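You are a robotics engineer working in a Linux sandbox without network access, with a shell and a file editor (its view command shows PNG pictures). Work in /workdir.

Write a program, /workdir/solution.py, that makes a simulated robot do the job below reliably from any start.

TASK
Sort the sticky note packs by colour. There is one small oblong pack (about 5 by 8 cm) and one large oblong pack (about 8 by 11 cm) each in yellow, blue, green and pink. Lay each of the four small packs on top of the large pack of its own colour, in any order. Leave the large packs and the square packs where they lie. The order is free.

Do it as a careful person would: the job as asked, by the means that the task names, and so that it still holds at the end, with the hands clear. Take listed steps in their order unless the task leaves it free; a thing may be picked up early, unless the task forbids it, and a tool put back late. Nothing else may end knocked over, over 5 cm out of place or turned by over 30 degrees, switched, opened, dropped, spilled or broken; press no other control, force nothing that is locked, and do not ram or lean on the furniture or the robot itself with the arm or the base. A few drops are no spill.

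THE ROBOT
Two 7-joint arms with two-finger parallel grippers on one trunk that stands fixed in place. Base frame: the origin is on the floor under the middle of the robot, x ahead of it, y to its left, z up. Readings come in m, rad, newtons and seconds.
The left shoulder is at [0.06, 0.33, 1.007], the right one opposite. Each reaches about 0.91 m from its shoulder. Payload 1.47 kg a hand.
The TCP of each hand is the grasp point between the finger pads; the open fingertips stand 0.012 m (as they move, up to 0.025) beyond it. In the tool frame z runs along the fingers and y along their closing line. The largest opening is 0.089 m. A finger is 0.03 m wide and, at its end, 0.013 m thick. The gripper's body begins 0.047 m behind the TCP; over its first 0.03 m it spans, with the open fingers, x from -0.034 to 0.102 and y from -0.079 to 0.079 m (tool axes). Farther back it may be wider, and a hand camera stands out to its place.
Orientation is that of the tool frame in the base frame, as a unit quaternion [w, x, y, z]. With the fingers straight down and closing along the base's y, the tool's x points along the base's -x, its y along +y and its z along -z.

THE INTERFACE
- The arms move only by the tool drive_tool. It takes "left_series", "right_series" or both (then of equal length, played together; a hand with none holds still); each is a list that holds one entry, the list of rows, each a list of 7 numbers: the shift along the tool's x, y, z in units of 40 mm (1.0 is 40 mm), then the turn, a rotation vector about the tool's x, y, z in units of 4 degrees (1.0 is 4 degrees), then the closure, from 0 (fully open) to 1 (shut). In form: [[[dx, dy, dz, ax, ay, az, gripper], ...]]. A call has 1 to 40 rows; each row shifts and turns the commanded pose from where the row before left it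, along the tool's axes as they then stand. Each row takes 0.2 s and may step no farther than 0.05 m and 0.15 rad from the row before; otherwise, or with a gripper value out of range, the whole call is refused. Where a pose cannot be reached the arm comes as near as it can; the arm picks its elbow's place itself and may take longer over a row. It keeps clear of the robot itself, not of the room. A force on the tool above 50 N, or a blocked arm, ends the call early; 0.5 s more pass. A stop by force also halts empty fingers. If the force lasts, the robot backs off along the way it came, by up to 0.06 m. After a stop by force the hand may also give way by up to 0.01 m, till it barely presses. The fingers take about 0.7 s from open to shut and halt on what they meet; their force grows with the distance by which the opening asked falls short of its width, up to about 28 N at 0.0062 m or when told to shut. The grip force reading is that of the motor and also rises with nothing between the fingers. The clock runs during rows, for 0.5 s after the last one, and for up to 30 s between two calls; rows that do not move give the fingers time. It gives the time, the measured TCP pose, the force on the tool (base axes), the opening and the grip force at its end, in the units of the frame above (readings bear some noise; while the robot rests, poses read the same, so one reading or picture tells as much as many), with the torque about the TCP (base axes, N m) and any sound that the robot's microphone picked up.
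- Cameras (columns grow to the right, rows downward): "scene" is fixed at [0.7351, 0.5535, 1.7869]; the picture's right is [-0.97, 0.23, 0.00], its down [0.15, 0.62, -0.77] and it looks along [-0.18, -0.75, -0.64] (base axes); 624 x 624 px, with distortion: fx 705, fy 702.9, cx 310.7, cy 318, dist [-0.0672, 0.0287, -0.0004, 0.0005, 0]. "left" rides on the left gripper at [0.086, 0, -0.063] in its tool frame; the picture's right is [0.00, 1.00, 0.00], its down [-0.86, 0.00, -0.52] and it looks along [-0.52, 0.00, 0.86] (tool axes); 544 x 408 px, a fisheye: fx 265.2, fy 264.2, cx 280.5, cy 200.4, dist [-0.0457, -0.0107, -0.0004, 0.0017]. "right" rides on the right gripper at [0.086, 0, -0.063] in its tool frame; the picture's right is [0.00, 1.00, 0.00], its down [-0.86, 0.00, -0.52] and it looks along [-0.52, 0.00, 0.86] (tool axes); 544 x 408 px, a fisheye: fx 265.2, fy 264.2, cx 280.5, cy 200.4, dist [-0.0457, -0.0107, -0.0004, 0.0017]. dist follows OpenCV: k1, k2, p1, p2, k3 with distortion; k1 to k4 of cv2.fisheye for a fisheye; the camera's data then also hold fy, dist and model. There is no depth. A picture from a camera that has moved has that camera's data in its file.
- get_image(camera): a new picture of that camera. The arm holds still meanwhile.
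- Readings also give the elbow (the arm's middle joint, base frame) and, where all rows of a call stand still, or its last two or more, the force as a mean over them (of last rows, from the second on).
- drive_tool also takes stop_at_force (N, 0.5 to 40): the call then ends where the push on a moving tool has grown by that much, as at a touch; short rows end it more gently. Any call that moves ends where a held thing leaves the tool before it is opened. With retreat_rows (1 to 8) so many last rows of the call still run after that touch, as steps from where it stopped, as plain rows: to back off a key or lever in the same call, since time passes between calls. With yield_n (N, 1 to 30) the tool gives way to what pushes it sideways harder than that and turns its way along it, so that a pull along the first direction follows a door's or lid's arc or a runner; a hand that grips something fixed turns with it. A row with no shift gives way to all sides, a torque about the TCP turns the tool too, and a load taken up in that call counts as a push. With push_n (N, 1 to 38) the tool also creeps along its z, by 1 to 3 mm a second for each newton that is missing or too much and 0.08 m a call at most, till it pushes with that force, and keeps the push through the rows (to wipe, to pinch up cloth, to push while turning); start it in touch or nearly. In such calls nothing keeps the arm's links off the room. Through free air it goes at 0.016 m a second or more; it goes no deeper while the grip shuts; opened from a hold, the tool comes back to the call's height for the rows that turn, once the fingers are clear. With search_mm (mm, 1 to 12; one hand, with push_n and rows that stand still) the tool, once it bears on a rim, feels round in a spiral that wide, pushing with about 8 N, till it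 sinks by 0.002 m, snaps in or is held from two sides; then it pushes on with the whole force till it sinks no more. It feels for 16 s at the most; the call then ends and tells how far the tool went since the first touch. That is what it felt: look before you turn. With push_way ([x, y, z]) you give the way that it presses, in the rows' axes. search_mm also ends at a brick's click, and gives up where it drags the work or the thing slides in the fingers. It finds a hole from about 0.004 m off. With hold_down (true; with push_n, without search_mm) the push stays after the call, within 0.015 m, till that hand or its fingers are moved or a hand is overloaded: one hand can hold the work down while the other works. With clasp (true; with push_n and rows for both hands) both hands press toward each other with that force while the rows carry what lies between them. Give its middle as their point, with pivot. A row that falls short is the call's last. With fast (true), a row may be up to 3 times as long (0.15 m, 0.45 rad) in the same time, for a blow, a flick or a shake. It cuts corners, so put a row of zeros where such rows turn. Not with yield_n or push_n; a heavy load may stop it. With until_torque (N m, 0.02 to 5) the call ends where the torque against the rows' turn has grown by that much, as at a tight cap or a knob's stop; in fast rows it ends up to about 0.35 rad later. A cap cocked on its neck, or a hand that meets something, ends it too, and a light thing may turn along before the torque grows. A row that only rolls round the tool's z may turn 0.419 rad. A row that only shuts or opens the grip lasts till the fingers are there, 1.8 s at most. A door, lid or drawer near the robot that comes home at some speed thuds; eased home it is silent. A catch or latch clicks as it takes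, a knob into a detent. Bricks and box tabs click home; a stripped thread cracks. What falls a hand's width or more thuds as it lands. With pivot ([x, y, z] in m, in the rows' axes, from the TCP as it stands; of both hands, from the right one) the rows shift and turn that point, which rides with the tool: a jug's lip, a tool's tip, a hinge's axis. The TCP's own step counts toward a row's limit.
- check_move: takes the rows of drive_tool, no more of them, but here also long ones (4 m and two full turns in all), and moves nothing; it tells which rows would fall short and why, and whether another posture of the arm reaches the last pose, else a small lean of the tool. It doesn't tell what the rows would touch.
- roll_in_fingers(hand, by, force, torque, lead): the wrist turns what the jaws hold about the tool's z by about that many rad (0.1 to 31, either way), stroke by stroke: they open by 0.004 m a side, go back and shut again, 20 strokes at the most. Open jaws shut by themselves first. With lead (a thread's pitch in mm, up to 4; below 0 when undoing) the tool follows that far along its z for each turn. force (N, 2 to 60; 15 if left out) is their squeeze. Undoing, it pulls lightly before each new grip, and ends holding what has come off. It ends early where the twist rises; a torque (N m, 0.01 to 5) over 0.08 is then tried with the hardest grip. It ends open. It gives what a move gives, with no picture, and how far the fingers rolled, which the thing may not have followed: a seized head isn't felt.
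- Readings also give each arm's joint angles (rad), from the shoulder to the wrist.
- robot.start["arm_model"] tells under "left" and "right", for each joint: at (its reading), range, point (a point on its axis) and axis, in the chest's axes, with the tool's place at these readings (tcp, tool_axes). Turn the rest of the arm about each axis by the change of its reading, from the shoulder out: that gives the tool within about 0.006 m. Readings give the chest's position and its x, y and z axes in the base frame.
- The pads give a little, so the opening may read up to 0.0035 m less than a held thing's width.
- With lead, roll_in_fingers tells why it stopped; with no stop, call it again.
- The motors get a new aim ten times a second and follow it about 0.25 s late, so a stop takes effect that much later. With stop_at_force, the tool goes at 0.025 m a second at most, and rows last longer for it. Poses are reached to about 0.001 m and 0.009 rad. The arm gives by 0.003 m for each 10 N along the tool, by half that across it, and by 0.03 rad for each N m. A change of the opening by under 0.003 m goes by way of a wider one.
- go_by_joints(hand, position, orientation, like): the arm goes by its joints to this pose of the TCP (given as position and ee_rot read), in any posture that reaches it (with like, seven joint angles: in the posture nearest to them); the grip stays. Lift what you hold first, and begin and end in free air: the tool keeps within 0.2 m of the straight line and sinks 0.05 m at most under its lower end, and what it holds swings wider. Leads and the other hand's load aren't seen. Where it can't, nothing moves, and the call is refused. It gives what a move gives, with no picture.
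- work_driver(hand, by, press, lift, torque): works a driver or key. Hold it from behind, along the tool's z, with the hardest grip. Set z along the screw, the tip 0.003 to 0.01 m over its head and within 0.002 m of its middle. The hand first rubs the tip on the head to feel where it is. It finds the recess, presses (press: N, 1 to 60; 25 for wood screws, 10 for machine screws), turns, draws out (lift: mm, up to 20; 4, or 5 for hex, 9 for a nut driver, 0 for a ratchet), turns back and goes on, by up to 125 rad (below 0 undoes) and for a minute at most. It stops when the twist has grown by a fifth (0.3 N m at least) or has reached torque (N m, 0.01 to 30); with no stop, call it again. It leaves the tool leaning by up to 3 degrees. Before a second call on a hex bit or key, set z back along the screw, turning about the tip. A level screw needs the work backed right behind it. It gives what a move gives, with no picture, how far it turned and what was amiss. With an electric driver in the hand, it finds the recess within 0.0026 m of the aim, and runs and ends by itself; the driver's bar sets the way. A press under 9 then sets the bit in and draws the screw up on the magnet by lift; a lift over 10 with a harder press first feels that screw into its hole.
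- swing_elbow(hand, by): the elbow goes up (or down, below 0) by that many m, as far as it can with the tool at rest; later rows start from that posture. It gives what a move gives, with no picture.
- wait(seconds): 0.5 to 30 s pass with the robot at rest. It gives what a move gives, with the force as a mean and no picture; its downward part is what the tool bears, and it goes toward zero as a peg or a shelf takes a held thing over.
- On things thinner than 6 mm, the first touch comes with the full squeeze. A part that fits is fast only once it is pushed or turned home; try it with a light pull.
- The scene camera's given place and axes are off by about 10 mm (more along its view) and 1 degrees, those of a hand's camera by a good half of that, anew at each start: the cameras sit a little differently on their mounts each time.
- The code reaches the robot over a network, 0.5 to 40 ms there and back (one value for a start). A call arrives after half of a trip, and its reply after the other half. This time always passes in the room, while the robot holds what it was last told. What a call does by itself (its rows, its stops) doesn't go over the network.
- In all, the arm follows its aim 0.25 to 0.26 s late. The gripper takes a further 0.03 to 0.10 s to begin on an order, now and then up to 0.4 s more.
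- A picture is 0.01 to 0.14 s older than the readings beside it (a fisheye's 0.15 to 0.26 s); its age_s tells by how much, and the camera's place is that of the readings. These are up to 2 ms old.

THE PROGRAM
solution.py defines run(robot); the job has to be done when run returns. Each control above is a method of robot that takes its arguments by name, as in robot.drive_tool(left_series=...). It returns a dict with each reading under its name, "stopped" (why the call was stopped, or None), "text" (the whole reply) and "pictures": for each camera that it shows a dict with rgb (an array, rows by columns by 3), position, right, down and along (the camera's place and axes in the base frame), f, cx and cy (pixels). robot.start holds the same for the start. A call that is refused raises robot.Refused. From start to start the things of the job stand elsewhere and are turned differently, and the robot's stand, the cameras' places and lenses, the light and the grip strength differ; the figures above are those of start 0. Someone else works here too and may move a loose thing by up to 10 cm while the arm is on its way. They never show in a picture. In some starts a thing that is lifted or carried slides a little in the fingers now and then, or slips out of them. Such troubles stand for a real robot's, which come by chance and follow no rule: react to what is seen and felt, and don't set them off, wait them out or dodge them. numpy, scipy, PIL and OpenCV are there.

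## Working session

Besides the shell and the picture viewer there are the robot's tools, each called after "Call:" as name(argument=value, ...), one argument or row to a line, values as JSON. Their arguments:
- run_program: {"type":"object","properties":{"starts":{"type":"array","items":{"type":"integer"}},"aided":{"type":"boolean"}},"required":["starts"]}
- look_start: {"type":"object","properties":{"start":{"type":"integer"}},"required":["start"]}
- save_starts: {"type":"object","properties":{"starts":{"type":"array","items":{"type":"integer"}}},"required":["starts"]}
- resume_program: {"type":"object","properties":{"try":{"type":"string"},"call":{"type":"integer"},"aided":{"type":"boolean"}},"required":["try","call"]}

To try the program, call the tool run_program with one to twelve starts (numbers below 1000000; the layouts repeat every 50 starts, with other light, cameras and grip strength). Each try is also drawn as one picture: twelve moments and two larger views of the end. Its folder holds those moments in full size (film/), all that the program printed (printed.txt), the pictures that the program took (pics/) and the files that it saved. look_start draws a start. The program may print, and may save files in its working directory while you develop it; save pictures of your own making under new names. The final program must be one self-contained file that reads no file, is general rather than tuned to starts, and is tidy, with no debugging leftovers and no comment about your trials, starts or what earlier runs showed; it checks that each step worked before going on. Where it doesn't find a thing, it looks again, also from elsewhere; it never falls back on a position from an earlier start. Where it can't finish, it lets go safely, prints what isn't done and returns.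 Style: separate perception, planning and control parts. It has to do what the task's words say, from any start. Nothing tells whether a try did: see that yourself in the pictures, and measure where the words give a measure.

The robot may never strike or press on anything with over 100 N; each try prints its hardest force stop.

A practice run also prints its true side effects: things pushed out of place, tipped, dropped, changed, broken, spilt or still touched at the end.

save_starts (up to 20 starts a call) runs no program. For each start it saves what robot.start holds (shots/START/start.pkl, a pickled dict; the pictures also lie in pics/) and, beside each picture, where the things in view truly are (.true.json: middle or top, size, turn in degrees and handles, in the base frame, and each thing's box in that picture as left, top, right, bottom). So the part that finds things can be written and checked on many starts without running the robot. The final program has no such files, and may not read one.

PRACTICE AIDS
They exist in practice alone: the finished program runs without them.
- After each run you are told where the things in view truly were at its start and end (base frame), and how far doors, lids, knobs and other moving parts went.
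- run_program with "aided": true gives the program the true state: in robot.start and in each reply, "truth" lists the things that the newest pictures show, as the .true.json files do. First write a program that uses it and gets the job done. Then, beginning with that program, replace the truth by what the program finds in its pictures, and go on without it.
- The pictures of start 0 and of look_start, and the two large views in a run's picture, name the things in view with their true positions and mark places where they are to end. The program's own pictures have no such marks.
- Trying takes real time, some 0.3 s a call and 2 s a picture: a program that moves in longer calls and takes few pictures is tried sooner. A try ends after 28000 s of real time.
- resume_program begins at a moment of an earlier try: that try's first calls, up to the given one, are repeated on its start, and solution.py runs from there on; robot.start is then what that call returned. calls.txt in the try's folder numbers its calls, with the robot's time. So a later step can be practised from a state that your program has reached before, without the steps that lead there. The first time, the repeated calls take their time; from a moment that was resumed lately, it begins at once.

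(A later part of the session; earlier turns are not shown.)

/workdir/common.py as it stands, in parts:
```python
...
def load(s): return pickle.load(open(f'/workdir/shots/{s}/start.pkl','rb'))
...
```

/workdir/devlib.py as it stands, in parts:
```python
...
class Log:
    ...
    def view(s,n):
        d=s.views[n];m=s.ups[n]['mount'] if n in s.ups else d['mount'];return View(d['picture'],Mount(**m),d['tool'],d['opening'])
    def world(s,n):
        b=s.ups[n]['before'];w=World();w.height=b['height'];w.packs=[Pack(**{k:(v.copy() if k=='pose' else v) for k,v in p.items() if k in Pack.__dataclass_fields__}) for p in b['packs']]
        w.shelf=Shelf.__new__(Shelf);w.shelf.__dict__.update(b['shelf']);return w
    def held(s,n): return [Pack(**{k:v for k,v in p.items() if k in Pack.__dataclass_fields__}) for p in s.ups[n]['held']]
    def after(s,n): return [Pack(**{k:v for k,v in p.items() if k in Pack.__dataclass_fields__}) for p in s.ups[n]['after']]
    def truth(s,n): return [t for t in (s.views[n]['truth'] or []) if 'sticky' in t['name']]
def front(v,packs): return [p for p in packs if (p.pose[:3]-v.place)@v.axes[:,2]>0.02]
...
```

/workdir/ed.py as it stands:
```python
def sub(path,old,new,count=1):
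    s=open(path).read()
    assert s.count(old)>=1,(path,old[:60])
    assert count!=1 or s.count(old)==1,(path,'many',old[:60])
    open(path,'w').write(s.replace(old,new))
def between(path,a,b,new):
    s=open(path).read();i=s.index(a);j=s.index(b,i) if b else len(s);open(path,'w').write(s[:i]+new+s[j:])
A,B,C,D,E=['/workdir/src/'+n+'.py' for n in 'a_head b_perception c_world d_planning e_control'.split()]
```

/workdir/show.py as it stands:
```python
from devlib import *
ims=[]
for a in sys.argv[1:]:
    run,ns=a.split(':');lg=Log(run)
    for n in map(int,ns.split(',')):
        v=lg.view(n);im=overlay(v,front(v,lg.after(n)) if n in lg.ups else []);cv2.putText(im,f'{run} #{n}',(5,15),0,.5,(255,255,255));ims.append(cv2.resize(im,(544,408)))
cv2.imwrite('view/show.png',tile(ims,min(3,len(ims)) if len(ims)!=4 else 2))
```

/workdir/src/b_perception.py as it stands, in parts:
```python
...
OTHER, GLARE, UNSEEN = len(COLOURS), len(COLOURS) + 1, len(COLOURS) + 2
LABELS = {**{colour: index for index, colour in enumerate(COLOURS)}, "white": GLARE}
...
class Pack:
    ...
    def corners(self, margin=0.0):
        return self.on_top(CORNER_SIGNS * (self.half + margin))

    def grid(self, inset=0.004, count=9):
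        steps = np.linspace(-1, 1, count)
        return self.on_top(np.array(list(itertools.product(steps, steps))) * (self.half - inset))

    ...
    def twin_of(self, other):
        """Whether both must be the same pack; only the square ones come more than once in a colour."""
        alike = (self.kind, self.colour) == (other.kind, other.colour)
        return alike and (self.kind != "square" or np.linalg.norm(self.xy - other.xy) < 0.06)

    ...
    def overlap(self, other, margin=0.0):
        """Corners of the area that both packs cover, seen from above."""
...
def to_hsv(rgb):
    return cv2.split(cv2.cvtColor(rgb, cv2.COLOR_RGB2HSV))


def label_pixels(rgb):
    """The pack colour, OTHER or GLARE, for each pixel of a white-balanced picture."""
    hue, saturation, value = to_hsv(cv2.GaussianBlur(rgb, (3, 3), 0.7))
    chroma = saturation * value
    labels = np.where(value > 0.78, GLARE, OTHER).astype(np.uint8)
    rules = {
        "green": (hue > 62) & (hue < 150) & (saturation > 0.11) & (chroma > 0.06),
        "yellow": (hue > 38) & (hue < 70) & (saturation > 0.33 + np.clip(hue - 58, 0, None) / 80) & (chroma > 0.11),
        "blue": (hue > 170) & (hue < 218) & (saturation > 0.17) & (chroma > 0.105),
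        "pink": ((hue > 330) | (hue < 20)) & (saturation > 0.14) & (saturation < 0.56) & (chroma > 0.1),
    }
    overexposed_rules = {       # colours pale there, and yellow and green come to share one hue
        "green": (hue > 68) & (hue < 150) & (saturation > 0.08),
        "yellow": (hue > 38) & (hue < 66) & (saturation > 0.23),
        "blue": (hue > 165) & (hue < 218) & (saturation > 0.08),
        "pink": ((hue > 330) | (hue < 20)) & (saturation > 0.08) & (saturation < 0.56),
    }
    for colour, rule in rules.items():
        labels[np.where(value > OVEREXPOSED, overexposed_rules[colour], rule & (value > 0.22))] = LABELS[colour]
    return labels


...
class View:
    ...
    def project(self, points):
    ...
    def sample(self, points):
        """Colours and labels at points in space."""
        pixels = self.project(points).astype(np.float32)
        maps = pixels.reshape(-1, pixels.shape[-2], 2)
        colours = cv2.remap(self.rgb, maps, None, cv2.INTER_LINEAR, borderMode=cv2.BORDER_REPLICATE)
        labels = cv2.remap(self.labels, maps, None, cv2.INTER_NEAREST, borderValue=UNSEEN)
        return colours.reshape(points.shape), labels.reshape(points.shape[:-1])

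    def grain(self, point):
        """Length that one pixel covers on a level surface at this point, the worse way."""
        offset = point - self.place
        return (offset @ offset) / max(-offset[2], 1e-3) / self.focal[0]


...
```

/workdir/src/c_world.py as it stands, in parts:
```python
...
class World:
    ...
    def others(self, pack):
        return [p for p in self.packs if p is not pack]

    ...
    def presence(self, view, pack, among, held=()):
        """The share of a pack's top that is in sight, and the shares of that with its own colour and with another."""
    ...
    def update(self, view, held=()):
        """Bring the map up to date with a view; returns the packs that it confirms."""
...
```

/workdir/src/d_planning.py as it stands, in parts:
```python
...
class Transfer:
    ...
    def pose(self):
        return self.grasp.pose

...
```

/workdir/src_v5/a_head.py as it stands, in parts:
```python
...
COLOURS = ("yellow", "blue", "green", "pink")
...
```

```bash
cd /workdir && cat src/d_planning.py | sed -n 1,330p
```

```text
# ======================================================================================
# Planning
# ======================================================================================
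# A tool pose is the pinch point (the fingertips' lower corner when they hold a small pack), then
# heading, roll and pitch. The tool always leans back, camera uppermost: that lengthens the reach,
# keeps the hand off the back panel and lets the camera look straight down.

FINGERS_DOWN = np.diag([1.0, -1.0, -1.0])
PINCH = np.array([-FINGER_HALF_WIDTH, 0.0, fingertip_reach(GRIP_WIDTH)])
CAMERA = np.array([0.086, 0.0, -0.063])
CAMERA_TILT = 31 * DEG
HAND_OUTLINE = np.concatenate([
    box_points([-0.012, 0.012], [-0.088, -0.07, 0.07, 0.088], [-0.075, -0.045]),    # knuckles
    box_points([-0.018, 0.018], [-0.062, 0.062], [-0.04, -0.015]),                  # finger links
    box_points([-0.036, 0.036], [-0.055, 0.055], [-0.15, -0.095, -0.04]),           # body
    box_points([-0.061], [-0.02, 0.02], [-0.117, -0.073]),                          # box on its back
    box_points([0.114], [-0.016, 0.016], [-0.08]),                                  # camera
    box_points([0.102], [-0.016, 0.016], [-0.05]),
    box_points([-0.04, 0.04], [-0.05, 0.05], [-0.29, -0.22]),                       # wrist
])
ARM_RADIUS = 0.06
MARGIN = 0.005
CARRY_HEIGHT = 0.032        # of a carried pack's underside
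TRAVEL_HEIGHT = 0.05        # of empty fingers
LANE = 0.175                # depth at which packs are carried along the shelf
STAND_OFF = 0.11            # a carried pack stops this far before its place, so that both are in view


def tool_frame(poses):
    """TCP positions and tool axes of tool poses."""
    axes = turned(poses[..., 3], poses[..., 4], poses[..., 5]) @ FINGERS_DOWN
    return poses[..., :3] - axes @ PINCH, axes


def tool_pose(position, axes):
    return np.r_[position + axes @ PINCH, Rotation.from_matrix(axes @ FINGERS_DOWN).as_euler("ZXY")]


def tool_points(poses, points):
    position, axes = tool_frame(poses)
    return position[..., None, :] + points @ np.swapaxes(axes, -1, -2)


def finger_points(narrow, wide):
    """The lower edges of both fingers, over all that they sweep between two openings."""
    tip = fingertip_reach(narrow)
    span = np.linspace(narrow / 2 + 0.001, wide / 2 + FINGER_THICKNESS, 4)
    span = np.r_[span, -span]
    return np.concatenate([box_points(np.linspace(-1, 1, 7) * FINGER_HALF_WIDTH, span, [tip]),
                           box_points([-FINGER_HALF_WIDTH], span, tip - np.linspace(0.005, 0.025, 5))])


def moved(pose, shift=(0, 0), up=0.0, turn=0.0):
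    return pose + np.r_[shift, up, turn, 0, 0]


def all_round(lengths, first_way=0.0):
    """Level shifts of the given lengths in all directions."""
    return [length * direction(first_way + way) for length in lengths for way in np.arange(0, 360, 20) * DEG]


def interpolate(path, step, turn):
    """Poses along a path of waypoints, the first one left out."""
    poses = []
    for start, end in zip(path, path[1:]):
        swing = np.linalg.norm(end[3:] - start[3:])
        length = np.linalg.norm(end[:3] - start[:3]) + np.linalg.norm(PINCH) * swing
        count = int(np.ceil(max(length / step, swing / turn, 1)))
        poses.append(np.linspace(start, end, count + 1)[1:])
    return np.concatenate(poses)


@dataclass
class Grip:
    """How a small pack sits in the hand: the tool's lean to it, and the pinch point in its frame."""
    lean: float
    pinch: np.ndarray

    def tool_at(self, poses):
        axes = turned(poses[..., 3], poses[..., 4], poses[..., 5])
        return np.concatenate([poses[..., :3] + axes @ self.pinch, poses[..., 3:] - [0, 0, self.lean]], axis=-1)

    def pack_at(self, poses):
        angles = poses[..., 3:] + [0, 0, self.lean]
        axes = turned(angles[..., 0], angles[..., 1], angles[..., 2])
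        return np.concatenate([poses[..., :3] - axes @ self.pinch, angles], axis=-1)


@dataclass
class Grasp:
    hand: str
    grip: Grip
    pose: np.ndarray
    opening: float
    cost: float


@dataclass
class Transfer:
    """Pick a small pack up and lay it down: on its large pack, or at a spot from where that is possible."""
    grasp: Grasp
    spot: np.ndarray = None

    @property
    def hand(self):
        return self.grasp.hand

    @property
    def pose(self):
        return self.grasp.pose

    @property
    def opening(self):
        return self.grasp.opening


@dataclass
class Slide:
    """Press on a small pack with both fingertips and draw it to where it can be gripped."""
    hand: str
    pose: np.ndarray
    end: np.ndarray
    opening: float = 0.016


@dataclass
class Posture:
    angles: np.ndarray
    elbow: np.ndarray
    wrist: np.ndarray
    slack: np.ndarray       # how far the arm is from being fully stretched or from a joint's limit


def unit(vectors):
    return vectors / np.linalg.norm(vectors, axis=-1, keepdims=True)


def dot(a, b):
    return np.sum(a * b, axis=-1)


class Reach:
    """One arm's natural postures: the elbow uppermost and the hand bent down from the forearm."""
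    MIN_WRIST_BEND = -4 * DEG       # bent up any more, the wrist would have to flip over
    MAX_FOREARM_ROLL = 100 * DEG
    MAX_HAND_ROLL = 160 * DEG
    MAX_ELBOW_BEND = 175 * DEG

    def __init__(self, model, chest_position):
        points, axes = np.array(model["point"]), np.array(model["axis"])
        upper_arm, forearm, hand = points[3] - points[0], points[4] - points[3], model["tcp"] - points[4]
        self.shoulder = np.array(chest_position) + points[0]
        self.upper_arm, self.forearm = np.linalg.norm(upper_arm), np.linalg.norm(forearm)
        self.upper_arm_skew = np.arccos(abs(unit(upper_arm) @ unit(axes[2])))
        self.forearm_skew = np.arccos(abs(unit(forearm) @ unit(axes[4])))
        self.tool_length = hand @ model["tool_axes"][2]
        self.wrist_offset = np.linalg.norm(np.cross(hand, model["tool_axes"][2]))
        self.sense = np.sign(axes[0, 2])        # the two arms are mirror images

    def azimuth(self, points):
        return bearing(points[..., :2] - self.shoulder[:2])

    def outward(self, poses):
        """The same poses, with headings counted from straight away from the shoulder."""
        poses = np.array(poses, float)
        azimuth = self.azimuth(poses)
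        poses[..., 3] = azimuth + wrap(poses[..., 3] - azimuth)
        return poses

    def covers_any(self, poses):
        return self.posture(self.outward(poses)).slack.max() > 0

    def _triangle(self, wrist):
        """Azimuth of the arm, and how far the upper arm and the forearm lean from the vertical."""
        a, b, span = self.upper_arm, self.forearm, np.linalg.norm(wrist, axis=-1)
        lean = np.arccos(wrist[..., 2] / span)
        at_shoulder, at_wrist = np.arccos(np.clip([(span ** 2 + a * a - b * b) / (2 * a * span),
                                                   (span ** 2 + b * b - a * a) / (2 * b * span)], -1, 1))
        return bearing(wrist), lean - at_shoulder, lean + at_wrist + self.forearm_skew

    def posture(self, poses):
        position, axes = tool_frame(poses)
        along = axes[..., 2]
        flange = position - self.tool_length * along - self.shoulder
        offset = unit(flange - along * dot(flange, along)[..., None])       # from the wrist to the tool's axis
        for _ in range(5):
            wrist, pivot = flange - self.wrist_offset * offset, np.cross(offset, along)
            azimuth, upper, lower = self._triangle(wrist)
            forearm = turned(azimuth, 0, lower)[..., 2]
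            swing = dot(forearm, pivot) / (np.maximum(dot(forearm, offset), -0.1) + 0.3)
            offset = unit(offset + pivot * swing[..., None])
        hinge, shoulder_pitch = turned(azimuth)[..., 1], upper - self.upper_arm_skew
        forearm_roll = np.arctan2(dot(np.cross(hinge, pivot), forearm), dot(hinge, pivot))
        wrist_bend = np.arctan2(dot(forearm, offset), dot(forearm, along))
        twist = poses[..., 3] - self.azimuth(poses)
        hand_roll = wrap(np.arctan2(-dot(axes[..., 0], pivot), dot(axes[..., 0], offset)) + twist) - twist
        angles = np.stack([self.sense * azimuth, shoulder_pitch, 0 * azimuth, lower - shoulder_pitch,
                           self.sense * forearm_roll, wrist_bend, self.sense * hand_roll], axis=-1)
        play = np.minimum.reduce([wrist_bend - self.MIN_WRIST_BEND, self.MAX_FOREARM_ROLL - np.abs(forearm_roll),
                                  self.MAX_HAND_ROLL - np.abs(hand_roll), self.MAX_ELBOW_BEND - angles[..., 3]])
        slack = np.minimum(self.upper_arm + self.forearm - 0.004 - np.linalg.norm(wrist, axis=-1), 0.07 * play)
        elbow = self.upper_arm * turned(azimuth, 0, upper)[..., 2]
        return Posture(angles, self.shoulder + elbow, self.shoulder + wrist, slack)


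class Joints:
    """How the arm's joints move when the robot is left to pick the posture."""

    def __init__(self, model, chest_position):
        self.at, self.points, self.axes = (np.array(model[key]) for key in ("at", "point", "axis"))
        self.low, self.high = np.transpose(model["range"]) + [[6 * DEG], [-6 * DEG]]
        self.tcp, self.tool_axes = np.array(model["tcp"]), np.array(model["tool_axes"]).T
        self.chest = np.array(chest_position)

    def forward(self, angles):
        """The TCP, the tool's axes and the Jacobian."""
        turn, shift, points, axes = np.eye(3), self.chest, [], []
        steps = Rotation.from_rotvec(self.axes * (angles - self.at)[:, None]).as_matrix()
        for point, axis, step in zip(self.points, self.axes, steps):
            points.append(turn @ point + shift)
            axes.append(turn @ axis)
            turn = turn @ step
            shift = points[-1] - turn @ point
        tcp = turn @ self.tcp + shift
        return tcp, turn @ self.tool_axes, np.c_[np.cross(axes, tcp - points), axes].T

    def nearest(self, angles, position, axes):
        """The posture for a tool frame that moves the joints least, as the robot itself picks it."""
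        for _ in range(6):
            tcp, tool_axes, jacobian = self.forward(angles)
            error = np.r_[position - tcp, Rotation.from_matrix(axes @ tool_axes.T).as_rotvec()]
            angles = angles + jacobian.T @ np.linalg.solve(jacobian @ jacobian.T + 1e-3 * np.eye(6), error)
        return angles

    def rows_until_drift(self, angles, poses, postures, limit):
        """How many of the poses can be followed before a joint has drifted too far from the wished-for postures."""
        for count, (position, axes, wished) in enumerate(zip(*tool_frame(poses), postures)):
            angles = self.nearest(angles, position, axes)
            if np.abs(angles - wished).max() > limit:
                return count
        return len(poses)

    def toward(self, angles, wished, stray=0.004):
        """A posture nearer to the wished-for one, with the tool where it is and straying little on the way."""
        position, axes, _ = self.forward(angles)
        best, low, high = angles, np.minimum(self.low, angles), np.maximum(self.high, angles)
        for share in 1 / np.arange(10, 0, -1):
            trial = self.nearest(best + share * (wished - best), position, axes)
            off = max(np.linalg.norm(self.forward(q)[0] - position) for q in (trial, (angles + trial) / 2))
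            if off > stray or (trial < low).any() or (trial > high).any():
                break
            best = trial
        return best


class Planner:
    LEANS = np.array([40, 35, 45, 30, 50, 22, 55, 12]) * DEG
    OFFSETS = (0.0, -0.008, 0.008, -0.016, -0.022)
    TWISTS = np.array([0, 11, -11, 22, -22]) * DEG      # the closing fingers turn a pack into line
    OPENINGS = np.array([0.078, 0.072, 0.067])
    EASY = 1.5                                          # cost of a grasp that leaves room for small errors
    ALIKE = np.array([0.006, 0.006, 0.006, 8 * DEG, 8 * DEG, 12 * DEG])     # poses closer than this count as one
    # Between which shares of its way a carried pack may be turned.
    TURNING_STRETCHES = ((0, 0.6), (0, 1), (0.3, 1), (0, 0.25), (0, 0.001), (0.7, 1), (0.999, 1))

    def __init__(self, world, reaches):
        self.world, self.reaches = world, reaches
        self.placing_costs = {}
        self.failures = []          # steps that went wrong

    # ---- single poses ----

    def margins(self, hand, poses):
        """The arm's slack, and how far hand and forearm stay from the fixtures; fingertips may touch the counter."""
        shelf, counter, posture = self.world.shelf, self.world.height, self.reaches[hand].posture(poses)
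        fingers = box_points([-FINGER_HALF_WIDTH, FINGER_HALF_WIDTH], [-0.052, 0.052], [PINCH[2]])
        points = tool_points(poses, np.concatenate([fingers, HAND_OUTLINE]))
        forearm = np.linspace(posture.wrist, posture.elbow, 4, axis=-2)
        clearance = np.minimum.reduce([shelf.clearance(points, counter).min(axis=-1),
                                       points[..., len(fingers):, 2].min(axis=-1) - counter - THICKNESS,
                                       shelf.clearance(forearm, counter).min(axis=-1) - ARM_RADIUS,
                                       posture.wrist[..., 2] - counter - 2 * THICKNESS - ARM_RADIUS])
        return posture.slack, clearance - MARGIN

    def strain(self, hand, poses):
        """A cost that grows near the limits of reach and near the fixtures, and is infinite beyond them."""
        poses = self.reaches[hand].outward(poses)
        slack, clearance = self.margins(hand, poses)
        twist = poses[..., 3] - self.reaches[hand].azimuth(poses)
        cost = np.clip(1 - slack / 0.03, 0, None) + np.clip(1 - clearance / 0.015, 0, None) + 0.15 * twist ** 2
        return np.where((slack > 0) & (clearance > 0) & (np.abs(twist) < 140 * DEG), cost, np.inf)

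    def untried(self, hand, poses, costs):
        """The costs of poses, infinite for those much like one with which the hand has failed."""
        failed = np.reshape([step.pose for step in self.failures if step.hand == hand], (-1, 1, 6))
        alike = (np.abs(self.reaches[hand].outward(poses) - failed) < self.ALIKE).all(axis=-1)
        return np.where(alike.any(axis=0), np.inf, costs)

    def rise_needed(self, points, obstacles, margin):
        """How far points must rise to be clear of the counter and of packs."""
        rise = (self.world.height - points[..., 2]).max(axis=-1)
        for pack in obstacles:
            local = pack.local(points)
            inside = (np.abs(local[..., :2]) < pack.half + margin).all(axis=-1)
            rise = np.maximum(rise, np.where(inside, -local[..., 2], -np.inf).max(axis=-1))
        return rise

    def neighbours(self, small):
        return [p for p in self.world.packs if not p.twin_of(small) and np.linalg.norm(p.xy - small.xy) < 0.16]

    def supports(self, small):
        return [p for p in self.neighbours(small) if len(small.overlap(p, WRAPPER))]

    def grasps(self, small, hands=HANDS, twists=(0.0,)):
        """All ways to grip a small pack across its width, the best first."""
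        obstacles, found = self.neighbours(small), []
        under = self.supports(small)
        leans, offsets = (a.ravel() for a in np.meshgrid(self.LEANS, self.OFFSETS))
        pinches = np.c_[offsets, 0 * offsets, 0 * offsets + 0.001 - THICKNESS]
        liking = 1.5 * np.abs(leans - 40 * DEG) + 40 * np.abs(offsets)
        for end, twist in itertools.product((0, np.pi), twists):
            gripped = small.axes @ turned(end + twist)
            angles = Rotation.from_matrix(gripped).as_euler("ZXY")
            poses = np.c_[small.pose[:3] + pinches @ (small.axes @ turned(end)).T, angles - np.outer(leans, [0, 0, 1])]
            strains = {hand: self.untried(hand, poses, self.strain(hand, [poses, moved(poses, up=0.03)]).max(axis=0))
                       for hand in hands if self.reaches[hand].covers_any(poses)}
            if all(np.isinf(strain).all() for strain in strains.values()):
                continue
```

```bash
cd /workdir && cat src/d_planning.py | sed -n 330,630p
```

```text
                continue
            in_line = {pinch[0]: small.at([*(pose[:3] - gripped @ pinch), *angles])
                       for pose, pinch in zip(poses[::len(self.LEANS)], pinches[::len(self.LEANS)])}
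            may_turn = {offset: twist == 0 or self.is_free(pack, -0.003, under) for offset, pack in in_line.items()}
            openings = self.OPENINGS + 0.022 * abs(twist)
            rises = np.array([self.rise_needed(tool_points(poses, finger_points(GRIP_WIDTH, opening)), obstacles, 0.004)
                              for opening in openings]).clip(0, None)
            crowding = rises * 300 + 0.3 * np.arange(len(openings))[:, None]
            for hand, strain in strains.items():
                for i, k in enumerate(crowding.argmin(axis=0)):
                    if np.isfinite(strain[i]) and rises[k, i] < 0.0045 and may_turn[offsets[i]]:
                        pose = self.reaches[hand].outward(moved(poses[i], up=rises[k, i]))
                        cost = strain[i] + liking[i] + crowding[k, i] + 1.8 * abs(twist)
                        grip = Grip(leans[i], pinches[i] + rises[k, i] * UP)
                        found.append(Grasp(hand, grip, pose, openings[k], cost))
        return sorted(found, key=lambda grasp: grasp.cost)

    def placement(self, hand, grip, large, leeway=0.0):
        """Cost and pose of the neatest way to lay the held pack in the middle of a large one."""
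        shelf = self.world.shelf
        turns, backs, tips = (a.ravel() for a in np.meshgrid(
            np.arange(0, 360, 10) * DEG, [0, 0.004, 0.008] if leeway else [0, 0.004], np.unique([0, -leeway, leeway])))
        headings = large.heading + turns
        poses = np.c_[large.xy - backs[:, None] * direction(headings).T,
                      np.full(len(turns), large.pose[2] + THICKNESS), headings, 0 * turns, tips]
        grid = Pack(large.colour, "small", np.zeros(6)).grid(inset=0.001)
        tops = poses[:, None, :3] + grid @ np.swapaxes(turned(headings), -1, -2)
        overhang = (np.abs(large.local(tops)[..., :2]) - large.half).clip(0, None).max(axis=(1, 2))
        tools = grip.tool_at(poses)
        cost = np.maximum(self.strain(hand, tools), self.strain(hand, moved(tools, up=0.02)))
        cost += overhang * 200 + backs * 100 + np.abs(tips) * 12
        cost[shelf.depth(tops).min(axis=1) < WRAPPER + 0.002] = np.inf
        best = cost.argmin()
        return cost[best], self.reaches[hand].outward(poses[best])

    def direct(self, small, large, hands=HANDS, twists=(0.0,)):
        """Grasps with which one hand can take the small pack to the large one, each with its cost and end pose."""
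        options = []
        for grasp in self.grasps(small, hands, twists):
            if options and grasp.cost > min(cost for cost, _, _ in options) + 0.5:
                break
            key = (grasp.hand, grasp.grip.lean, grasp.grip.pinch[0], large.pose.tobytes())
            if key not in self.placing_costs:
                self.placing_costs[key] = self.placement(grasp.hand, grasp.grip, large)
            cost, goal = self.placing_costs[key]
            if np.isfinite(cost):
                options.append((grasp.cost + cost, grasp, goal))
        return sorted(options, key=lambda option: option[0])

    def is_free(self, small, margin, ignoring=()):
        """Whether a small pack can lie here, on the counter itself."""
        shelf, corners = self.world.shelf, small.corners()
        return (min(shelf.depth(corners).min(), shelf.along(corners).min()) > margin and
                not any(len(small.overlap(p, margin / 2)) for p in self.neighbours(small) if p not in ignoring))

    # ---- what to do next with a pack ----

    def steps(self, small, large, hand_in_use):
        """Possible next steps for a small pack, the most direct first."""
        options = self.direct(small, large, twists=self.TWISTS)
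        for _, grasp, goal in sorted(options, key=lambda o: o[0] + 0.7 * (o[1].hand != hand_in_use)):
            if self.can_carry(grasp, goal):
                yield Transfer(grasp)
        yield from self.relays(small, large)
        yield from self.slides(small, large)

    def placing_hands(self, large):
        grips = [Grip(lean, np.array([offset, 0, -THICKNESS]))
                 for lean in self.LEANS for offset in (0, min(self.OFFSETS))]
        return [hand for hand in HANDS if any(np.isfinite(self.placement(hand, grip, large)[0]) for grip in grips)]

    def relays(self, small, large):
        """Transfers to a free spot from where the pack can be taken on with another grip or the other hand."""
        grasps = self.grasps(small, twists=self.TWISTS)
        givers = sorted((g for hand in HANDS for g in [g for g in grasps if g.hand == hand][:5]), key=lambda g: g.cost)
        for there in self.relay_places(small, large, {g.hand for g in givers}) if givers else ():
            for grasp, turn in itertools.product(givers, (0, np.pi)):
                goal = self.reaches[grasp.hand].outward(moved(there.pose, turn=turn))
                if self.strain(grasp.hand, grasp.grip.tool_at(goal)) < 2 and self.can_carry(grasp, goal):
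                    yield Transfer(grasp, goal)
                    break

    def relay_places(self, small, large, giving_hands):
        """The small pack at free spots from where it can reach its large pack; the easy ones on its way come first."""
        shelf, takers, awkward = self.world.shelf, self.placing_hands(large), []

        def distance(spot, hands):
            return min((np.linalg.norm(spot - self.reaches[hand].shoulder[:2]) for hand in hands), default=np.inf)

        spots = [shelf.point(along, depth) for along in np.arange(0.06, shelf.length - 0.1, 0.03)
                 for depth in np.arange(0.11, shelf.table_depth, 0.03)]
        spots = [s for s in spots if shelf.carries(s) and max(distance(s, takers), distance(s, giving_hands)) < 0.86]
        spots.sort(key=lambda s: np.linalg.norm(s - small.xy) + np.linalg.norm(s - large.xy) + 2 * distance(s, takers))
        for spot, heading in itertools.product(spots, np.arange(0, 180, 20) * DEG):
            there = small.at([*spot, self.world.height + THICKNESS, heading, 0, 0])
            cost = self.taking_cost(there, large, takers) if self.is_free(there, 0.025) else np.inf
            if cost < self.EASY:
                yield there
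            elif np.isfinite(cost):
                awkward.append((cost, there))
        yield from (there for _, there in sorted(awkward, key=lambda option: option[0]))

    def taking_cost(self, small, large, hands, twists=(0.0,)):
        """What the grasp costs with which one of the hands takes a small pack straight to the large one."""
        options = self.direct(small, large, hands, twists)
        return options[0][1].cost if options and self.can_carry(*options[0][1:]) else np.inf

    def slides(self, small, large):
        """Slides after which the pack can be gripped with room to spare, the shortest first.

        A pack that lies on another is slid only a little, as it may drag that one along.
        """
        shelf, under, takers = self.world.shelf, self.supports(small), self.placing_hands(large)
        if any(p.dragged > 0.03 for p in under):
            return
        lengths, turns = ([0.02], [0]) if under else ([0.03, 0.05, 0.075, 0.1, 0.13], np.array([0, -30, 30]) * DEG)
        moves = []
        for shift, turn in sorted(itertools.product(all_round(lengths, shelf.facing), turns),
                                  key=lambda move: np.linalg.norm(move[0]) + 0.07 * abs(move[1])):
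            *way, there = map(small.at, np.linspace(small.pose, moved(small.pose, shift, turn=turn), 6)[1:])
            if (shelf.carries(there.xy) and self.is_free(there, 0.01, under)
                    and all(self.is_free(pack, -0.003, under) for pack in way)):
                moves.append((shift, turn, there))
        tests = [lambda pack: self.taking_cost(pack, large, takers) < self.EASY,
                 lambda pack: self.taking_cost(pack, large, takers, self.TWISTS) < np.inf]
        if not self.grasps(small, twists=self.TWISTS):
            tests.append(lambda pack: self.grasps(pack, twists=self.TWISTS))
        for test, (shift, turn, there) in itertools.product(tests, moves):
            slide = self.slide(small, shift, turn) if test(there) else None
            if slide is not None:
                yield slide

    def slide(self, small, shift, turn):
        """The easiest way to make a slide; a pack that is barely in reach is touched at its near side."""
        options = []
        headings, leans = (a.ravel() for a in np.meshgrid(np.arange(-90, 91, 10) * DEG, self.LEANS))
        for (hand, reach), nearer in itertools.product(self.reaches.items(), (0.0,) if turn else (0.0, 0.018)):
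            azimuth = reach.azimuth(small.xy)
            touch = small.on_top(-nearer * direction(azimuth - small.heading))
            starts = np.c_[np.tile(touch, (len(leans), 1)), azimuth + headings, 0 * leans, -leans]
            ends = moved(starts, shift, turn=turn)
            costs = self.strain(hand, np.array([moved(starts, up=0.03), starts, (starts + ends) / 2, ends])).max(axis=0)
            costs = self.untried(hand, starts, costs + np.abs(leans - 40 * DEG) + 50 * nearer)
            best = costs.argmin()
            options.append((costs[best], Slide(hand, starts[best], ends[best])))
        cost, slide = min(options, key=lambda option: option[0])
        return slide if np.isfinite(cost) else None

    # ---- paths ----

    def is_clear(self, hand, path, spare=0.0):
        """Whether a path is in reach, if need be with slack to spare, and clear; it may leave a start that is not."""
        slack, clearance = self.margins(hand, np.concatenate([path[:1], interpolate(path, 0.015, 0.1)]))
        return (slack.min() > min(spare, slack[0], max(slack[-1], 0)) - 0.002
                and clearance.min() > min(0, clearance[0]) - 0.002)

    def clear_paths(self, hand, paths):
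        """Those of the paths that are clear; first the ones that keep the arm well within its limits."""
        tight = []
        for path in paths:
            if self.is_clear(hand, path, spare=0.018):
                yield path
            elif self.is_clear(hand, path):
                tight.append(path)
        yield from tight

    def lifted(self, grasp):
        """Tool poses that lift a gripped pack and bring it level."""
        pack = grasp.grip.pack_at(grasp.pose)
        back = -0.01 * self.world.shelf.inward * (self.world.shelf.depth(pack) < 0.08)
        height = max(self.world.height + CARRY_HEIGHT + THICKNESS, pack[2] + 0.015)
        return [moved(grasp.pose, back / 3, up=0.01), grasp.grip.tool_at(np.r_[pack[:2] + back, height, pack[3], 0, 0])]

    def stand_off(self, goal):
        """Where the carried pack stops, before its place, for a last look."""
        shelf = self.world.shelf
        spot = goal[:2] - STAND_OFF * direction(goal[3])
        along, depth = shelf.along(spot), shelf.depth(spot)
        if not shelf.carries(spot) or along < 0.06:
            spot = shelf.point(max(along, 0.06), min(depth, shelf.SAFE_DEPTH - 0.02))
        return np.r_[spot, self.world.height + CARRY_HEIGHT + THICKNESS, goal[3], 0, 0]

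    def can_carry(self, grasp, goal):
        paths = self.carry_paths(grasp.hand, grasp.grip, self.lifted(grasp)[-1], self.stand_off(goal))
        path = next((path for path in paths if self.is_clear(grasp.hand, path)), None)
        return path is not None and self.is_clear(grasp.hand, self.lowering(grasp.grip, path[-1], goal))

    def lowering(self, grip, start, goal):
        """Tool path from the stand-off to just above the pack's place."""
        over = moved(goal, up=0.008)
        before = moved(goal, 0.15 * (grip.pack_at(start) - goal)[:2], up=0.02)
        return [start, grip.tool_at(before), grip.tool_at(over)]

    def carry_paths(self, hand, grip, start, goal):
        """Low tool paths that keep the held pack over the shelf or the table, the shortest first."""
        shelf, first = self.world.shelf, grip.pack_at(start)
        onward = np.sign(shelf.along(goal) - shelf.along(first))
        corner = [shelf.point(shelf.table_start + 0.005, shelf.SAFE_DEPTH - 0.005),
                  shelf.point(shelf.table_start - 0.08, LANE)]
        routes = [[], corner[:1], corner, corner[::-1]]
        routes += [[shelf.point(shelf.along(first) + onward * ahead, depth)]
                   for ahead in (0.06, 0.0) for depth in (LANE - 0.04, LANE, LANE + 0.04)]
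        routes = [np.array([first[:2], *route, goal[:2]]) for route in routes]

        def risk(route):
            spots = interpolate([np.r_[spot, 0, 0, 0, 0] for spot in route], 0.01, 1)
            spots = spots[np.linalg.norm(spots[:, :2] - first[:2], axis=1) > (0 if shelf.carries(first) else 0.07)]
            near_edge = (shelf.depth(spots) > LANE + 0.02) & (shelf.along(spots) < shelf.table_start - 0.03)
            return len(spots) + near_edge.sum() + 1000 * (~shelf.carries(spots)).sum()

        for route in sorted((r for r in routes if risk(r) < 1000), key=risk):
            travelled = np.r_[0, np.cumsum(np.linalg.norm(np.diff(route, axis=0), axis=1) + 1e-9)]
            length = travelled[-1]
            for begin, end in self.TURNING_STRETCHES:
                marks = np.unique(np.r_[travelled, begin * length, end * length, np.arange(0, length - 0.03, 0.06)])
                share = np.clip((marks / length - begin) / (end - begin), 0, 1)
                poses = first + share[:, None] * (goal - first)
                poses[:, :2] = np.transpose([np.interp(marks, travelled, route[:, k]) for k in range(2)])
                poses[:, [2, 4, 5]] = goal[[2, 4, 5]]
                yield [start, *grip.tool_at(self.tipped(hand, grip, poses[1:]))]

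    def set_down_paths(self, grip, start, colour):
        """Straight tool paths to just above the free spots round a held pack, the nearest first."""
        held, level = grip.pack_at(start), self.world.height + CARRY_HEIGHT + THICKNESS
        for shift in [np.zeros(2), *all_round(np.arange(0.02, 0.4, 0.02))]:
            there = Pack(colour, "small", np.r_[held[:2] + shift, level, held[3], 0, 0])
            if self.world.shelf.carries(np.array([there.xy, there.xy - shift / 2])).all() and self.is_free(there, 0.02):
                over = grip.tool_at(there.pose)
                yield [start, over, moved(over, up=0.008 - CARRY_HEIGHT)]

    def tipped(self, hand, grip, poses):
        """Poses of a carried pack, tipped forward where the wrist would be nearly straight and there is room for it."""
        tools = grip.tool_at(poses)
        bend, room = self.reaches[hand].posture(tools).angles[:, 5], self.margins(hand, tools)[1]
        pitch = np.clip(np.minimum(22 * DEG - bend, room / 0.17), 0, 22 * DEG)
        return poses + np.outer(pitch, [0, 0, SIZES["small"][0] / 2, 0, 0, 1])

    def drawn_back(self, hand, pose):
        """A pose above and behind this one, with room to turn the hand."""
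        shelf, shoulder = self.world.shelf, self.reaches[hand].shoulder[:2]
        spot = pose[:2] - shelf.inward * max(0, 0.17 + shelf.doubt - shelf.depth(pose))
        radius = np.linalg.norm(spot - shoulder)
        spot = shoulder + (spot - shoulder) * np.clip(radius, 0.42, 0.6) / radius
        return np.r_[spot, max(pose[2], self.world.height + 0.18 + shelf.doubt), pose[3], 0, max(pose[5], -35 * DEG)]

    def travel_paths(self, hand, start, goal):
        """Paths of an empty hand, the shortest first."""
        reach, level = self.reaches[hand], self.world.height + TRAVEL_HEIGHT
        rise, fall = (moved(pose, up=max(0, level - pose[2])) for pose in (start, goal))
        rise[:2] += 0.4 * (rise[2] - start[2]) * self.homeward(hand, start)
        fall[:2] += 0.4 * (fall[2] - goal[2]) * self.homeward(hand, goal)
        leave, arrive = self.drawn_back(hand, rise), self.drawn_back(hand, fall)
        middle = (leave + arrive) / 2
        middle[:2] = reach.shoulder[:2] + 0.45 * direction(reach.azimuth(middle))
        middle[2] += 0.05
        for via in ([], [arrive], [leave], [leave, arrive], [leave, middle, arrive]):
            path = [start, rise, *via, fall]
            between = [b for a, b in zip(path, path[1:]) if min(np.abs(b - a).max(), np.abs(b - goal).max()) > 1e-6]
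            yield [start, *between, goal]

    def homeward(self, hand, pose):
        return -direction(self.reaches[hand].azimuth(pose))

    def hover(self, hand, pose):
        """A pose over a pack from where the camera sees it and its surroundings."""
        level = pose * [1, 1, 1, 1, 0, 1]
        options = np.array([moved(level, home * self.homeward(hand, pose) - back * direction(pose[3]), up=0.055)
                            for home in (0, 0.02, 0.04, 0.06) for back in (0.035, 0.05, 0.02, 0)])
        return options[np.isfinite(self.strain(hand, options)).argmax()]

    def viewpoints(self, hand, target, height, turn=0.0, lean=35 * DEG, aside=0.0):
        """Poses from which the hand's camera sees a spot, as near as may be to the wished-for one, with their costs."""
        reach, shelf = self.reaches[hand], self.world.shelf
        azimuth = reach.azimuth(target)
        turns, leans, backs, outs = (a.ravel() for a in np.meshgrid(
            np.arange(-60, 61, 15) * DEG, np.array([-10, 0, 10, 20]) * DEG,
            np.arange(0, 0.31, 0.03), np.arange(0, 0.21, 0.04)))
        headings, leans = azimuth + turn + turns, lean + leans
        ahead = height * np.tan(lean - CAMERA_TILT + 6 * DEG) * direction(headings).T
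        cameras = np.c_[target[:2] + aside * shelf.along_axis - ahead - np.outer(backs, direction(azimuth))
                        - np.outer(outs, shelf.inward), np.full(len(backs), self.world.height + height)]
        axes = turned(headings, 0, -leans) @ FINGERS_DOWN
        poses = np.c_[cameras + axes @ (PINCH - CAMERA), headings, 0 * leans, -leans]
        sight = np.einsum("ni,nij->nj", np.r_[target[:2], self.world.height] - cameras, axes)
        upward = np.arctan2(sight[:, 0], sight[:, 2]) + CAMERA_TILT
        sideways = np.arcsin(sight[:, 1] / np.linalg.norm(sight, axis=1))
        costs = 0.3 * self.strain(hand, poses) + np.abs(turns) + np.abs(leans - lean) + 2 * (backs + outs) / height
        costs[(upward < -8 * DEG) | (upward > 30 * DEG) | (np.abs(sideways) > 38 * DEG)] = np.inf
        costs[poses[:, 2] < self.world.height + TRAVEL_HEIGHT] = np.inf
        return [(costs[i], poses[i]) for i in np.argsort(costs)[:40:8] if np.isfinite(costs[i])]

    def rest(self, hand):
        """Where an idle hand waits, out of the other's way and above everything."""
        shoulder = self.reaches[hand].shoulder
        way = np.sign(shoulder[1]) * 25 * DEG
        return np.r_[shoulder[:2] + 0.36 * direction(way), self.world.height + 0.29, way, 0, -15 * DEG]
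```

```bash
cd /workdir && export OMP_NUM_THREADS=1 OPENBLAS_NUM_THREADS=1 && cat > t_blue.py <<'E'
from devlib import *
runs=[os.path.basename(r) for r in sorted(glob.glob('runs/02[0-4]_*'))]
rows=[];off=[]
for run in runs:
    lg=Log(run)
    ns=sorted(lg.ups)
    for n in ns[6::3]:
        v=lg.view(n);h,s,val=to_hsv(cv2.GaussianBlur(v.rgb,(3,3),0.7));c=s*val
        P=front(v,lg.after(n))+lg.held(n);mask=np.zeros(h.shape,np.uint8)
        for p in P:
            cc=p.corners(.012);pts=np.concatenate([np.linspace(cc[i],cc[(i+1)%4],8) for i in range(4)])
            cv2.fillPoly(mask,[np.int32(v.project(pts))],1)
        w=lg.world(n)
        for p in front(v,lg.after(n)):
            if v.grain(p.pose[:3])>.0015: continue
            if any(len(p.overlap(q)) and q.pose[2]>p.pose[2] for q in P if q is not p and not q.twin_of(p)): continue
            col,lab=v.sample(p.grid()[None])
            if (lab==UNSEEN).mean()>.1: continue
            hh,ss,vv=to_hsv(col)
            if (lab==LABELS[p.colour]).mean()<.05: continue
            rows.append((run,n,p.colour,np.median(hh),np.median(ss),np.median(vv),np.percentile(ss*vv,15),(np.isin(lab,(LABELS[p.colour],GLARE))).mean()))
        m=(mask==0)&(v.labels!=UNSEEN)&(val>.22)
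        H=np.histogram2d(h[m&(s>.17)],c[m&(s>.17)],[[165,175,185,195,205,218,230],[.05,.06,.07,.08,.09,.105,.15]])[0]
        off.append(H)
pickle.dump((rows,off),open('blue.pkl','wb'))
for col in COLOURS:
    R=np.array([r[3:] for r in rows if r[2]==col])
    print(col,len(R));print(np.percentile(R,[0,1,5,50,95,99,100],axis=0).round(3))
off=np.array(off);print(off.mean(0).round(0));print(np.percentile(off,95,axis=0).round(0))
E
time python3 t_blue.py
```

```text
yellow 249
[[44.933  0.422  0.501  0.227  0.889]
 [45.581  0.468  0.577  0.314  0.914]
 [46.55   0.503  0.641  0.347  0.931]
 [48.685  0.569  0.818  0.438  1.   ]
 [52.488  0.6    0.98   0.522  1.   ]
 [56.271  0.619  0.998  0.545  1.   ]
 [59.776  0.633  1.     0.561  1.   ]]
blue 183
[[1.78936e+02 2.38000e-01 4.45000e-01 1.20000e-01 9.01000e-01]
 [1.79899e+02 2.39000e-01 5.00000e-01 1.35000e-01 9.01000e-01]
 [1.89340e+02 2.82000e-01 5.50000e-01 1.60000e-01 9.52000e-01]
 [1.93297e+02 3.23000e-01 6.84000e-01 2.10000e-01 1.00000e+00]
 [1.97794e+02 3.68000e-01 8.35000e-01 2.58000e-01 1.00000e+00]
 [1.99889e+02 3.86000e-01 8.90000e-01 2.81000e-01 1.00000e+00]
 [2.06560e+02 3.99000e-01 9.91000e-01 3.00000e-01 1.00000e+00]]
green 214
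[[6.1741e+01 9.1000e-02 4.2400e-01 1.2000e-02 8.8900e-01]
 [6.5488e+01 1.0400e-01 4.9100e-01 4.2000e-02 9.2600e-01]
 [6.9810e+01 1.8600e-01 5.3900e-01 1.2000e-01 9.7500e-01]
 [8.3254e+01 2.8300e-01 6.8900e-01 1.8300e-01 1.0000e+00]
 [8.9701e+01 3.0900e-01 9.9100e-01 2.4200e-01 1.0000e+00]
 [9.0563e+01 3.1800e-01 1.0000e+00 2.5300e-01 1.0000e+00]
 [9.1954e+01 3.2100e-01 1.0000e+00 2.5900e-01 1.0000e+00]]
pink 264
[[4.80000e-01 2.02000e-01 5.52000e-01 1.67000e-01 9.01000e-01]
 [6.10000e-01 2.28000e-01 6.25000e-01 1.89000e-01 9.09000e-01]
 [6.86000e-01 3.06000e-01 6.86000e-01 2.25000e-01 9.63000e-01]
 [2.97100e+00 3.91000e-01 8.86000e-01 3.14000e-01 1.00000e+00]
 [3.55755e+02 4.32000e-01 9.99000e-01 3.57000e-01 1.00000e+00]
 [3.59385e+02 4.47000e-01 1.00000e+00 3.75000e-01 1.00000e+00]
 [3.59417e+02 4.66000e-01 1.00000e+00 3.88000e-01 1.00000e+00]]
[[  0.   0.   0.   0.   0.   0.]
 [  0.   0.   0.   0.   0.   0.]
 [  6.   2.   1.   1.   2.   5.]
 [284. 133.  44.   8.   3.   7.]
 [248. 112.  33.   5.   0.   0.]
 [ 19.   8.   3.   0.   0.   0.]]
[[0.000e+00 0.000e+00 0.000e+00 0.000e+00 0.000e+00 0.000e+00]
 [0.000e+00 0.000e+00 0.000e+00 0.000e+00 0.000e+00 0.000e+00]
 [2.300e+01 5.000e+00 5.000e+00 8.000e+00 1.200e+01 3.900e+01]
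 [1.263e+03 7.950e+02 2.700e+02 2.700e+01 2.400e+01 5.600e+01]
 [1.129e+03 6.330e+02 1.560e+02 1.000e+00 0.000e+00 0.000e+00]
 [1.400e+02 1.000e+01 0.000e+00 0.000e+00 0.000e+00 0.000e+00]]
real	0m29.915s
user	0m22.713s
sys	0m2.189s
```

```bash
cd /workdir && export OMP_NUM_THREADS=1 OPENBLAS_NUM_THREADS=1 && cp -r src src_v6 && cat > t_conf.py <<'E'
from devlib import *
# replay the updates of logged runs; per view: which packs are confirmed / removed.  args: out part
runs=[os.path.basename(r) for r in sorted(glob.glob('runs/02[1-4]_*'))][int(sys.argv[2])::2]
out={}
for run in runs:
    lg=Log(run)
    for n in sorted(lg.ups)[5::2]+([22,24,26] if run=='024_start164' else []):
        v=lg.view(n);w=lg.world(n);held=lg.held(n)
        due=[p for p in w.packs if v.grain(p.pose[:3])<.0015 and w.presence(v,p,w.others(p),held)[0]>.8]
        before=list(w.packs)
        conf=w.update(v,held);T=lg.truth(n);errs=[]
        for p in conf:
            c=[t for t in T if t['name'].split()[0]==p.kind]
            if c: errs.append(min(np.hypot(*(p.xy-t['centre'][:2])) for t in c))
        nm=lambda p:p.kind[:2]+p.colour[0]
        out[run,n]=dict(conf=[nm(p) for p in conf],miss=[nm(p) for p in due if p not in conf and p in w.packs],gone=[nm(p) for p in before if p not in w.packs],new=[nm(p) for p in w.packs if p not in before],errs=errs)
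pickle.dump(out,open(f'conf_{sys.argv[1]}_{sys.argv[2]}.pkl','wb'))
E
cat > t_conf2.py <<'E'
import pickle,sys,numpy as np
def ld(n): return {**pickle.load(open(f'conf_{n}_0.pkl','rb')),**pickle.load(open(f'conf_{n}_1.pkl','rb'))}
for n in sys.argv[1:]:
    o=ld(n);e=np.concatenate([r['errs'] for r in o.values()])
    print(n,len(o),{k:sum(len(r[k]) for r in o.values()) for k in('conf','miss','gone','new')},(np.percentile(e,[50,90,99])*1000).round(1),(e>.012).sum())
    print('  miss',' '.join(f"{k[0][2:]}#{k[1]}:{','.join(r['miss'])}" for k,r in sorted(o.items()) if r['miss']).replace('_start',':'))
if len(sys.argv)>2:
    a,b=ld(sys.argv[1]),ld(sys.argv[2])
    print([(k,x,a[k][x],b[k][x]) for k in a for x in('gone','new') if sorted(a[k][x])!=sorted(b[k][x])])
E
time (python3 t_conf.py a 0 & python3 t_conf.py a 1; wait); python3 t_conf2.py a
```

```text
a 452 {'conf': 2194, 'miss': 5, 'gone': 7, 'new': 134} [  2.7   4.4 127.2] 40
  miss 1:156#24:smb 3:222#14:smb 4:164#22:smb 4:164#24:smb 4:164#26:smb
real	2m11.868s
user	3m29.656s
sys	0m1.867s
```

```bash
cd /workdir && export OMP_NUM_THREADS=1 OPENBLAS_NUM_THREADS=1 && python3 - <<'E'
from ed import *
sub(B,'''        "blue": (hue > 170) & (hue < 218) & (saturation > 0.17) & (chroma > 0.105),
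''','''        "blue": (hue > 165) & (hue < 218) & (saturation > 0.16) & (chroma > np.interp(hue, (188, 204), (0.06, 0.105))),
''')
E
time (python3 t_conf.py b 0 & python3 t_conf.py b 1; wait); python3 t_conf2.py a b
```

```text
a 452 {'conf': 2194, 'miss': 5, 'gone': 7, 'new': 134} [  2.7   4.4 127.2] 40
  miss 1:156#24:smb 3:222#14:smb 4:164#22:smb 4:164#24:smb 4:164#26:smb
b 452 {'conf': 2210, 'miss': 1, 'gone': 5, 'new': 139} [  2.7   4.4 127.1] 47
  miss 1:156#24:smb
[(('023_start214', 57), 'gone', ['lab'], []), (('023_start214', 85), 'gone', ['lab'], []), (('023_start214', 85), 'new', ['lab'], []), (('023_start214', 87), 'new', [], ['lab']), (('023_start214', 89), 'new', [], ['lab']), (('023_start214', 91), 'new', [], ['lab']), (('023_start214', 93), 'new', [], ['lab']), (('023_start214', 95), 'new', [], ['lab']), (('023_start214', 97), 'new', [], ['lab'])]
real	2m17.780s
user	3m37.991s
sys	0m1.904s
```

```bash
cd /workdir && export OMP_NUM_THREADS=1 OPENBLAS_NUM_THREADS=1 && grep -n -B3 -A8 "view#24" runs/021_start156/trace.txt | cut -c1-200; python3 show.py 021_start156:23,24,25
```

```text
161- 207.2 c153  > look_at([0.681 0.017], 0.2000, aside=0.0900)
162- 207.2 c153   > park(right)
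163- 207.2 c153   > travel(left, [0.620 0.138 0.9928|-27 0 -35], 0.0890)
164: 219.5 c165  < look_at view#24
165: 219.5 c165  update view#24 n=16 smp:4/1/0 smg:4/0/0 sqp:4/1/0 lap:3/1/-0 lag:2/1/0
166- 219.5 c165 < check_stack True
167- 219.5 c165 > park(left)
168- 219.5 c165  > travel(left, [0.386 0.482 1.2106|25 0 -15], 0.0890)
169- 231.9 c175 > park(right)
170- 231.9 c175 height 0.9206 left:[-0.0156 -0.0008 -0.0025] [ 0.0052 -0.0002  0.01  ] 0.36 right:[0. 0. 0.] [0. 0. 0.] 0.00
171- 231.9 c175 {'doubt': '0.0000', 'along_axis': '[0.012 1.   ]', 'inward': '[ 1.    -0.012]', 'panel': '0.7393', 'start': '-0.0398', 'length': '1.0594', 'table_start': '0.6292', 'table_depth': '0.45Traceback (most recent call last):
  File "/workdir/show.py", line 6, in <module>
    v=lg.view(n);im=overlay(v,front(v,lg.after(n)) if n in lg.ups else []);cv2.putText(im,f'{run} #{n}',(5,15),0,.5,(255,255,255));ims.append(cv2.resize(im,(544,408)))
  File "/workdir/devlib.py", line 21, in view
    d=s.views[n];m=s.ups[n]['mount'] if n in s.ups else d['mount'];return View(d['picture'],Mount(**m),d['tool'],d['opening'])
      ~~~~~~~^^^
KeyError: 25
```

```bash
cd /workdir && export OMP_NUM_THREADS=1 OPENBLAS_NUM_THREADS=1 && python3 show.py 021_start156:23,24 && echo ok
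```

```text
ok
```

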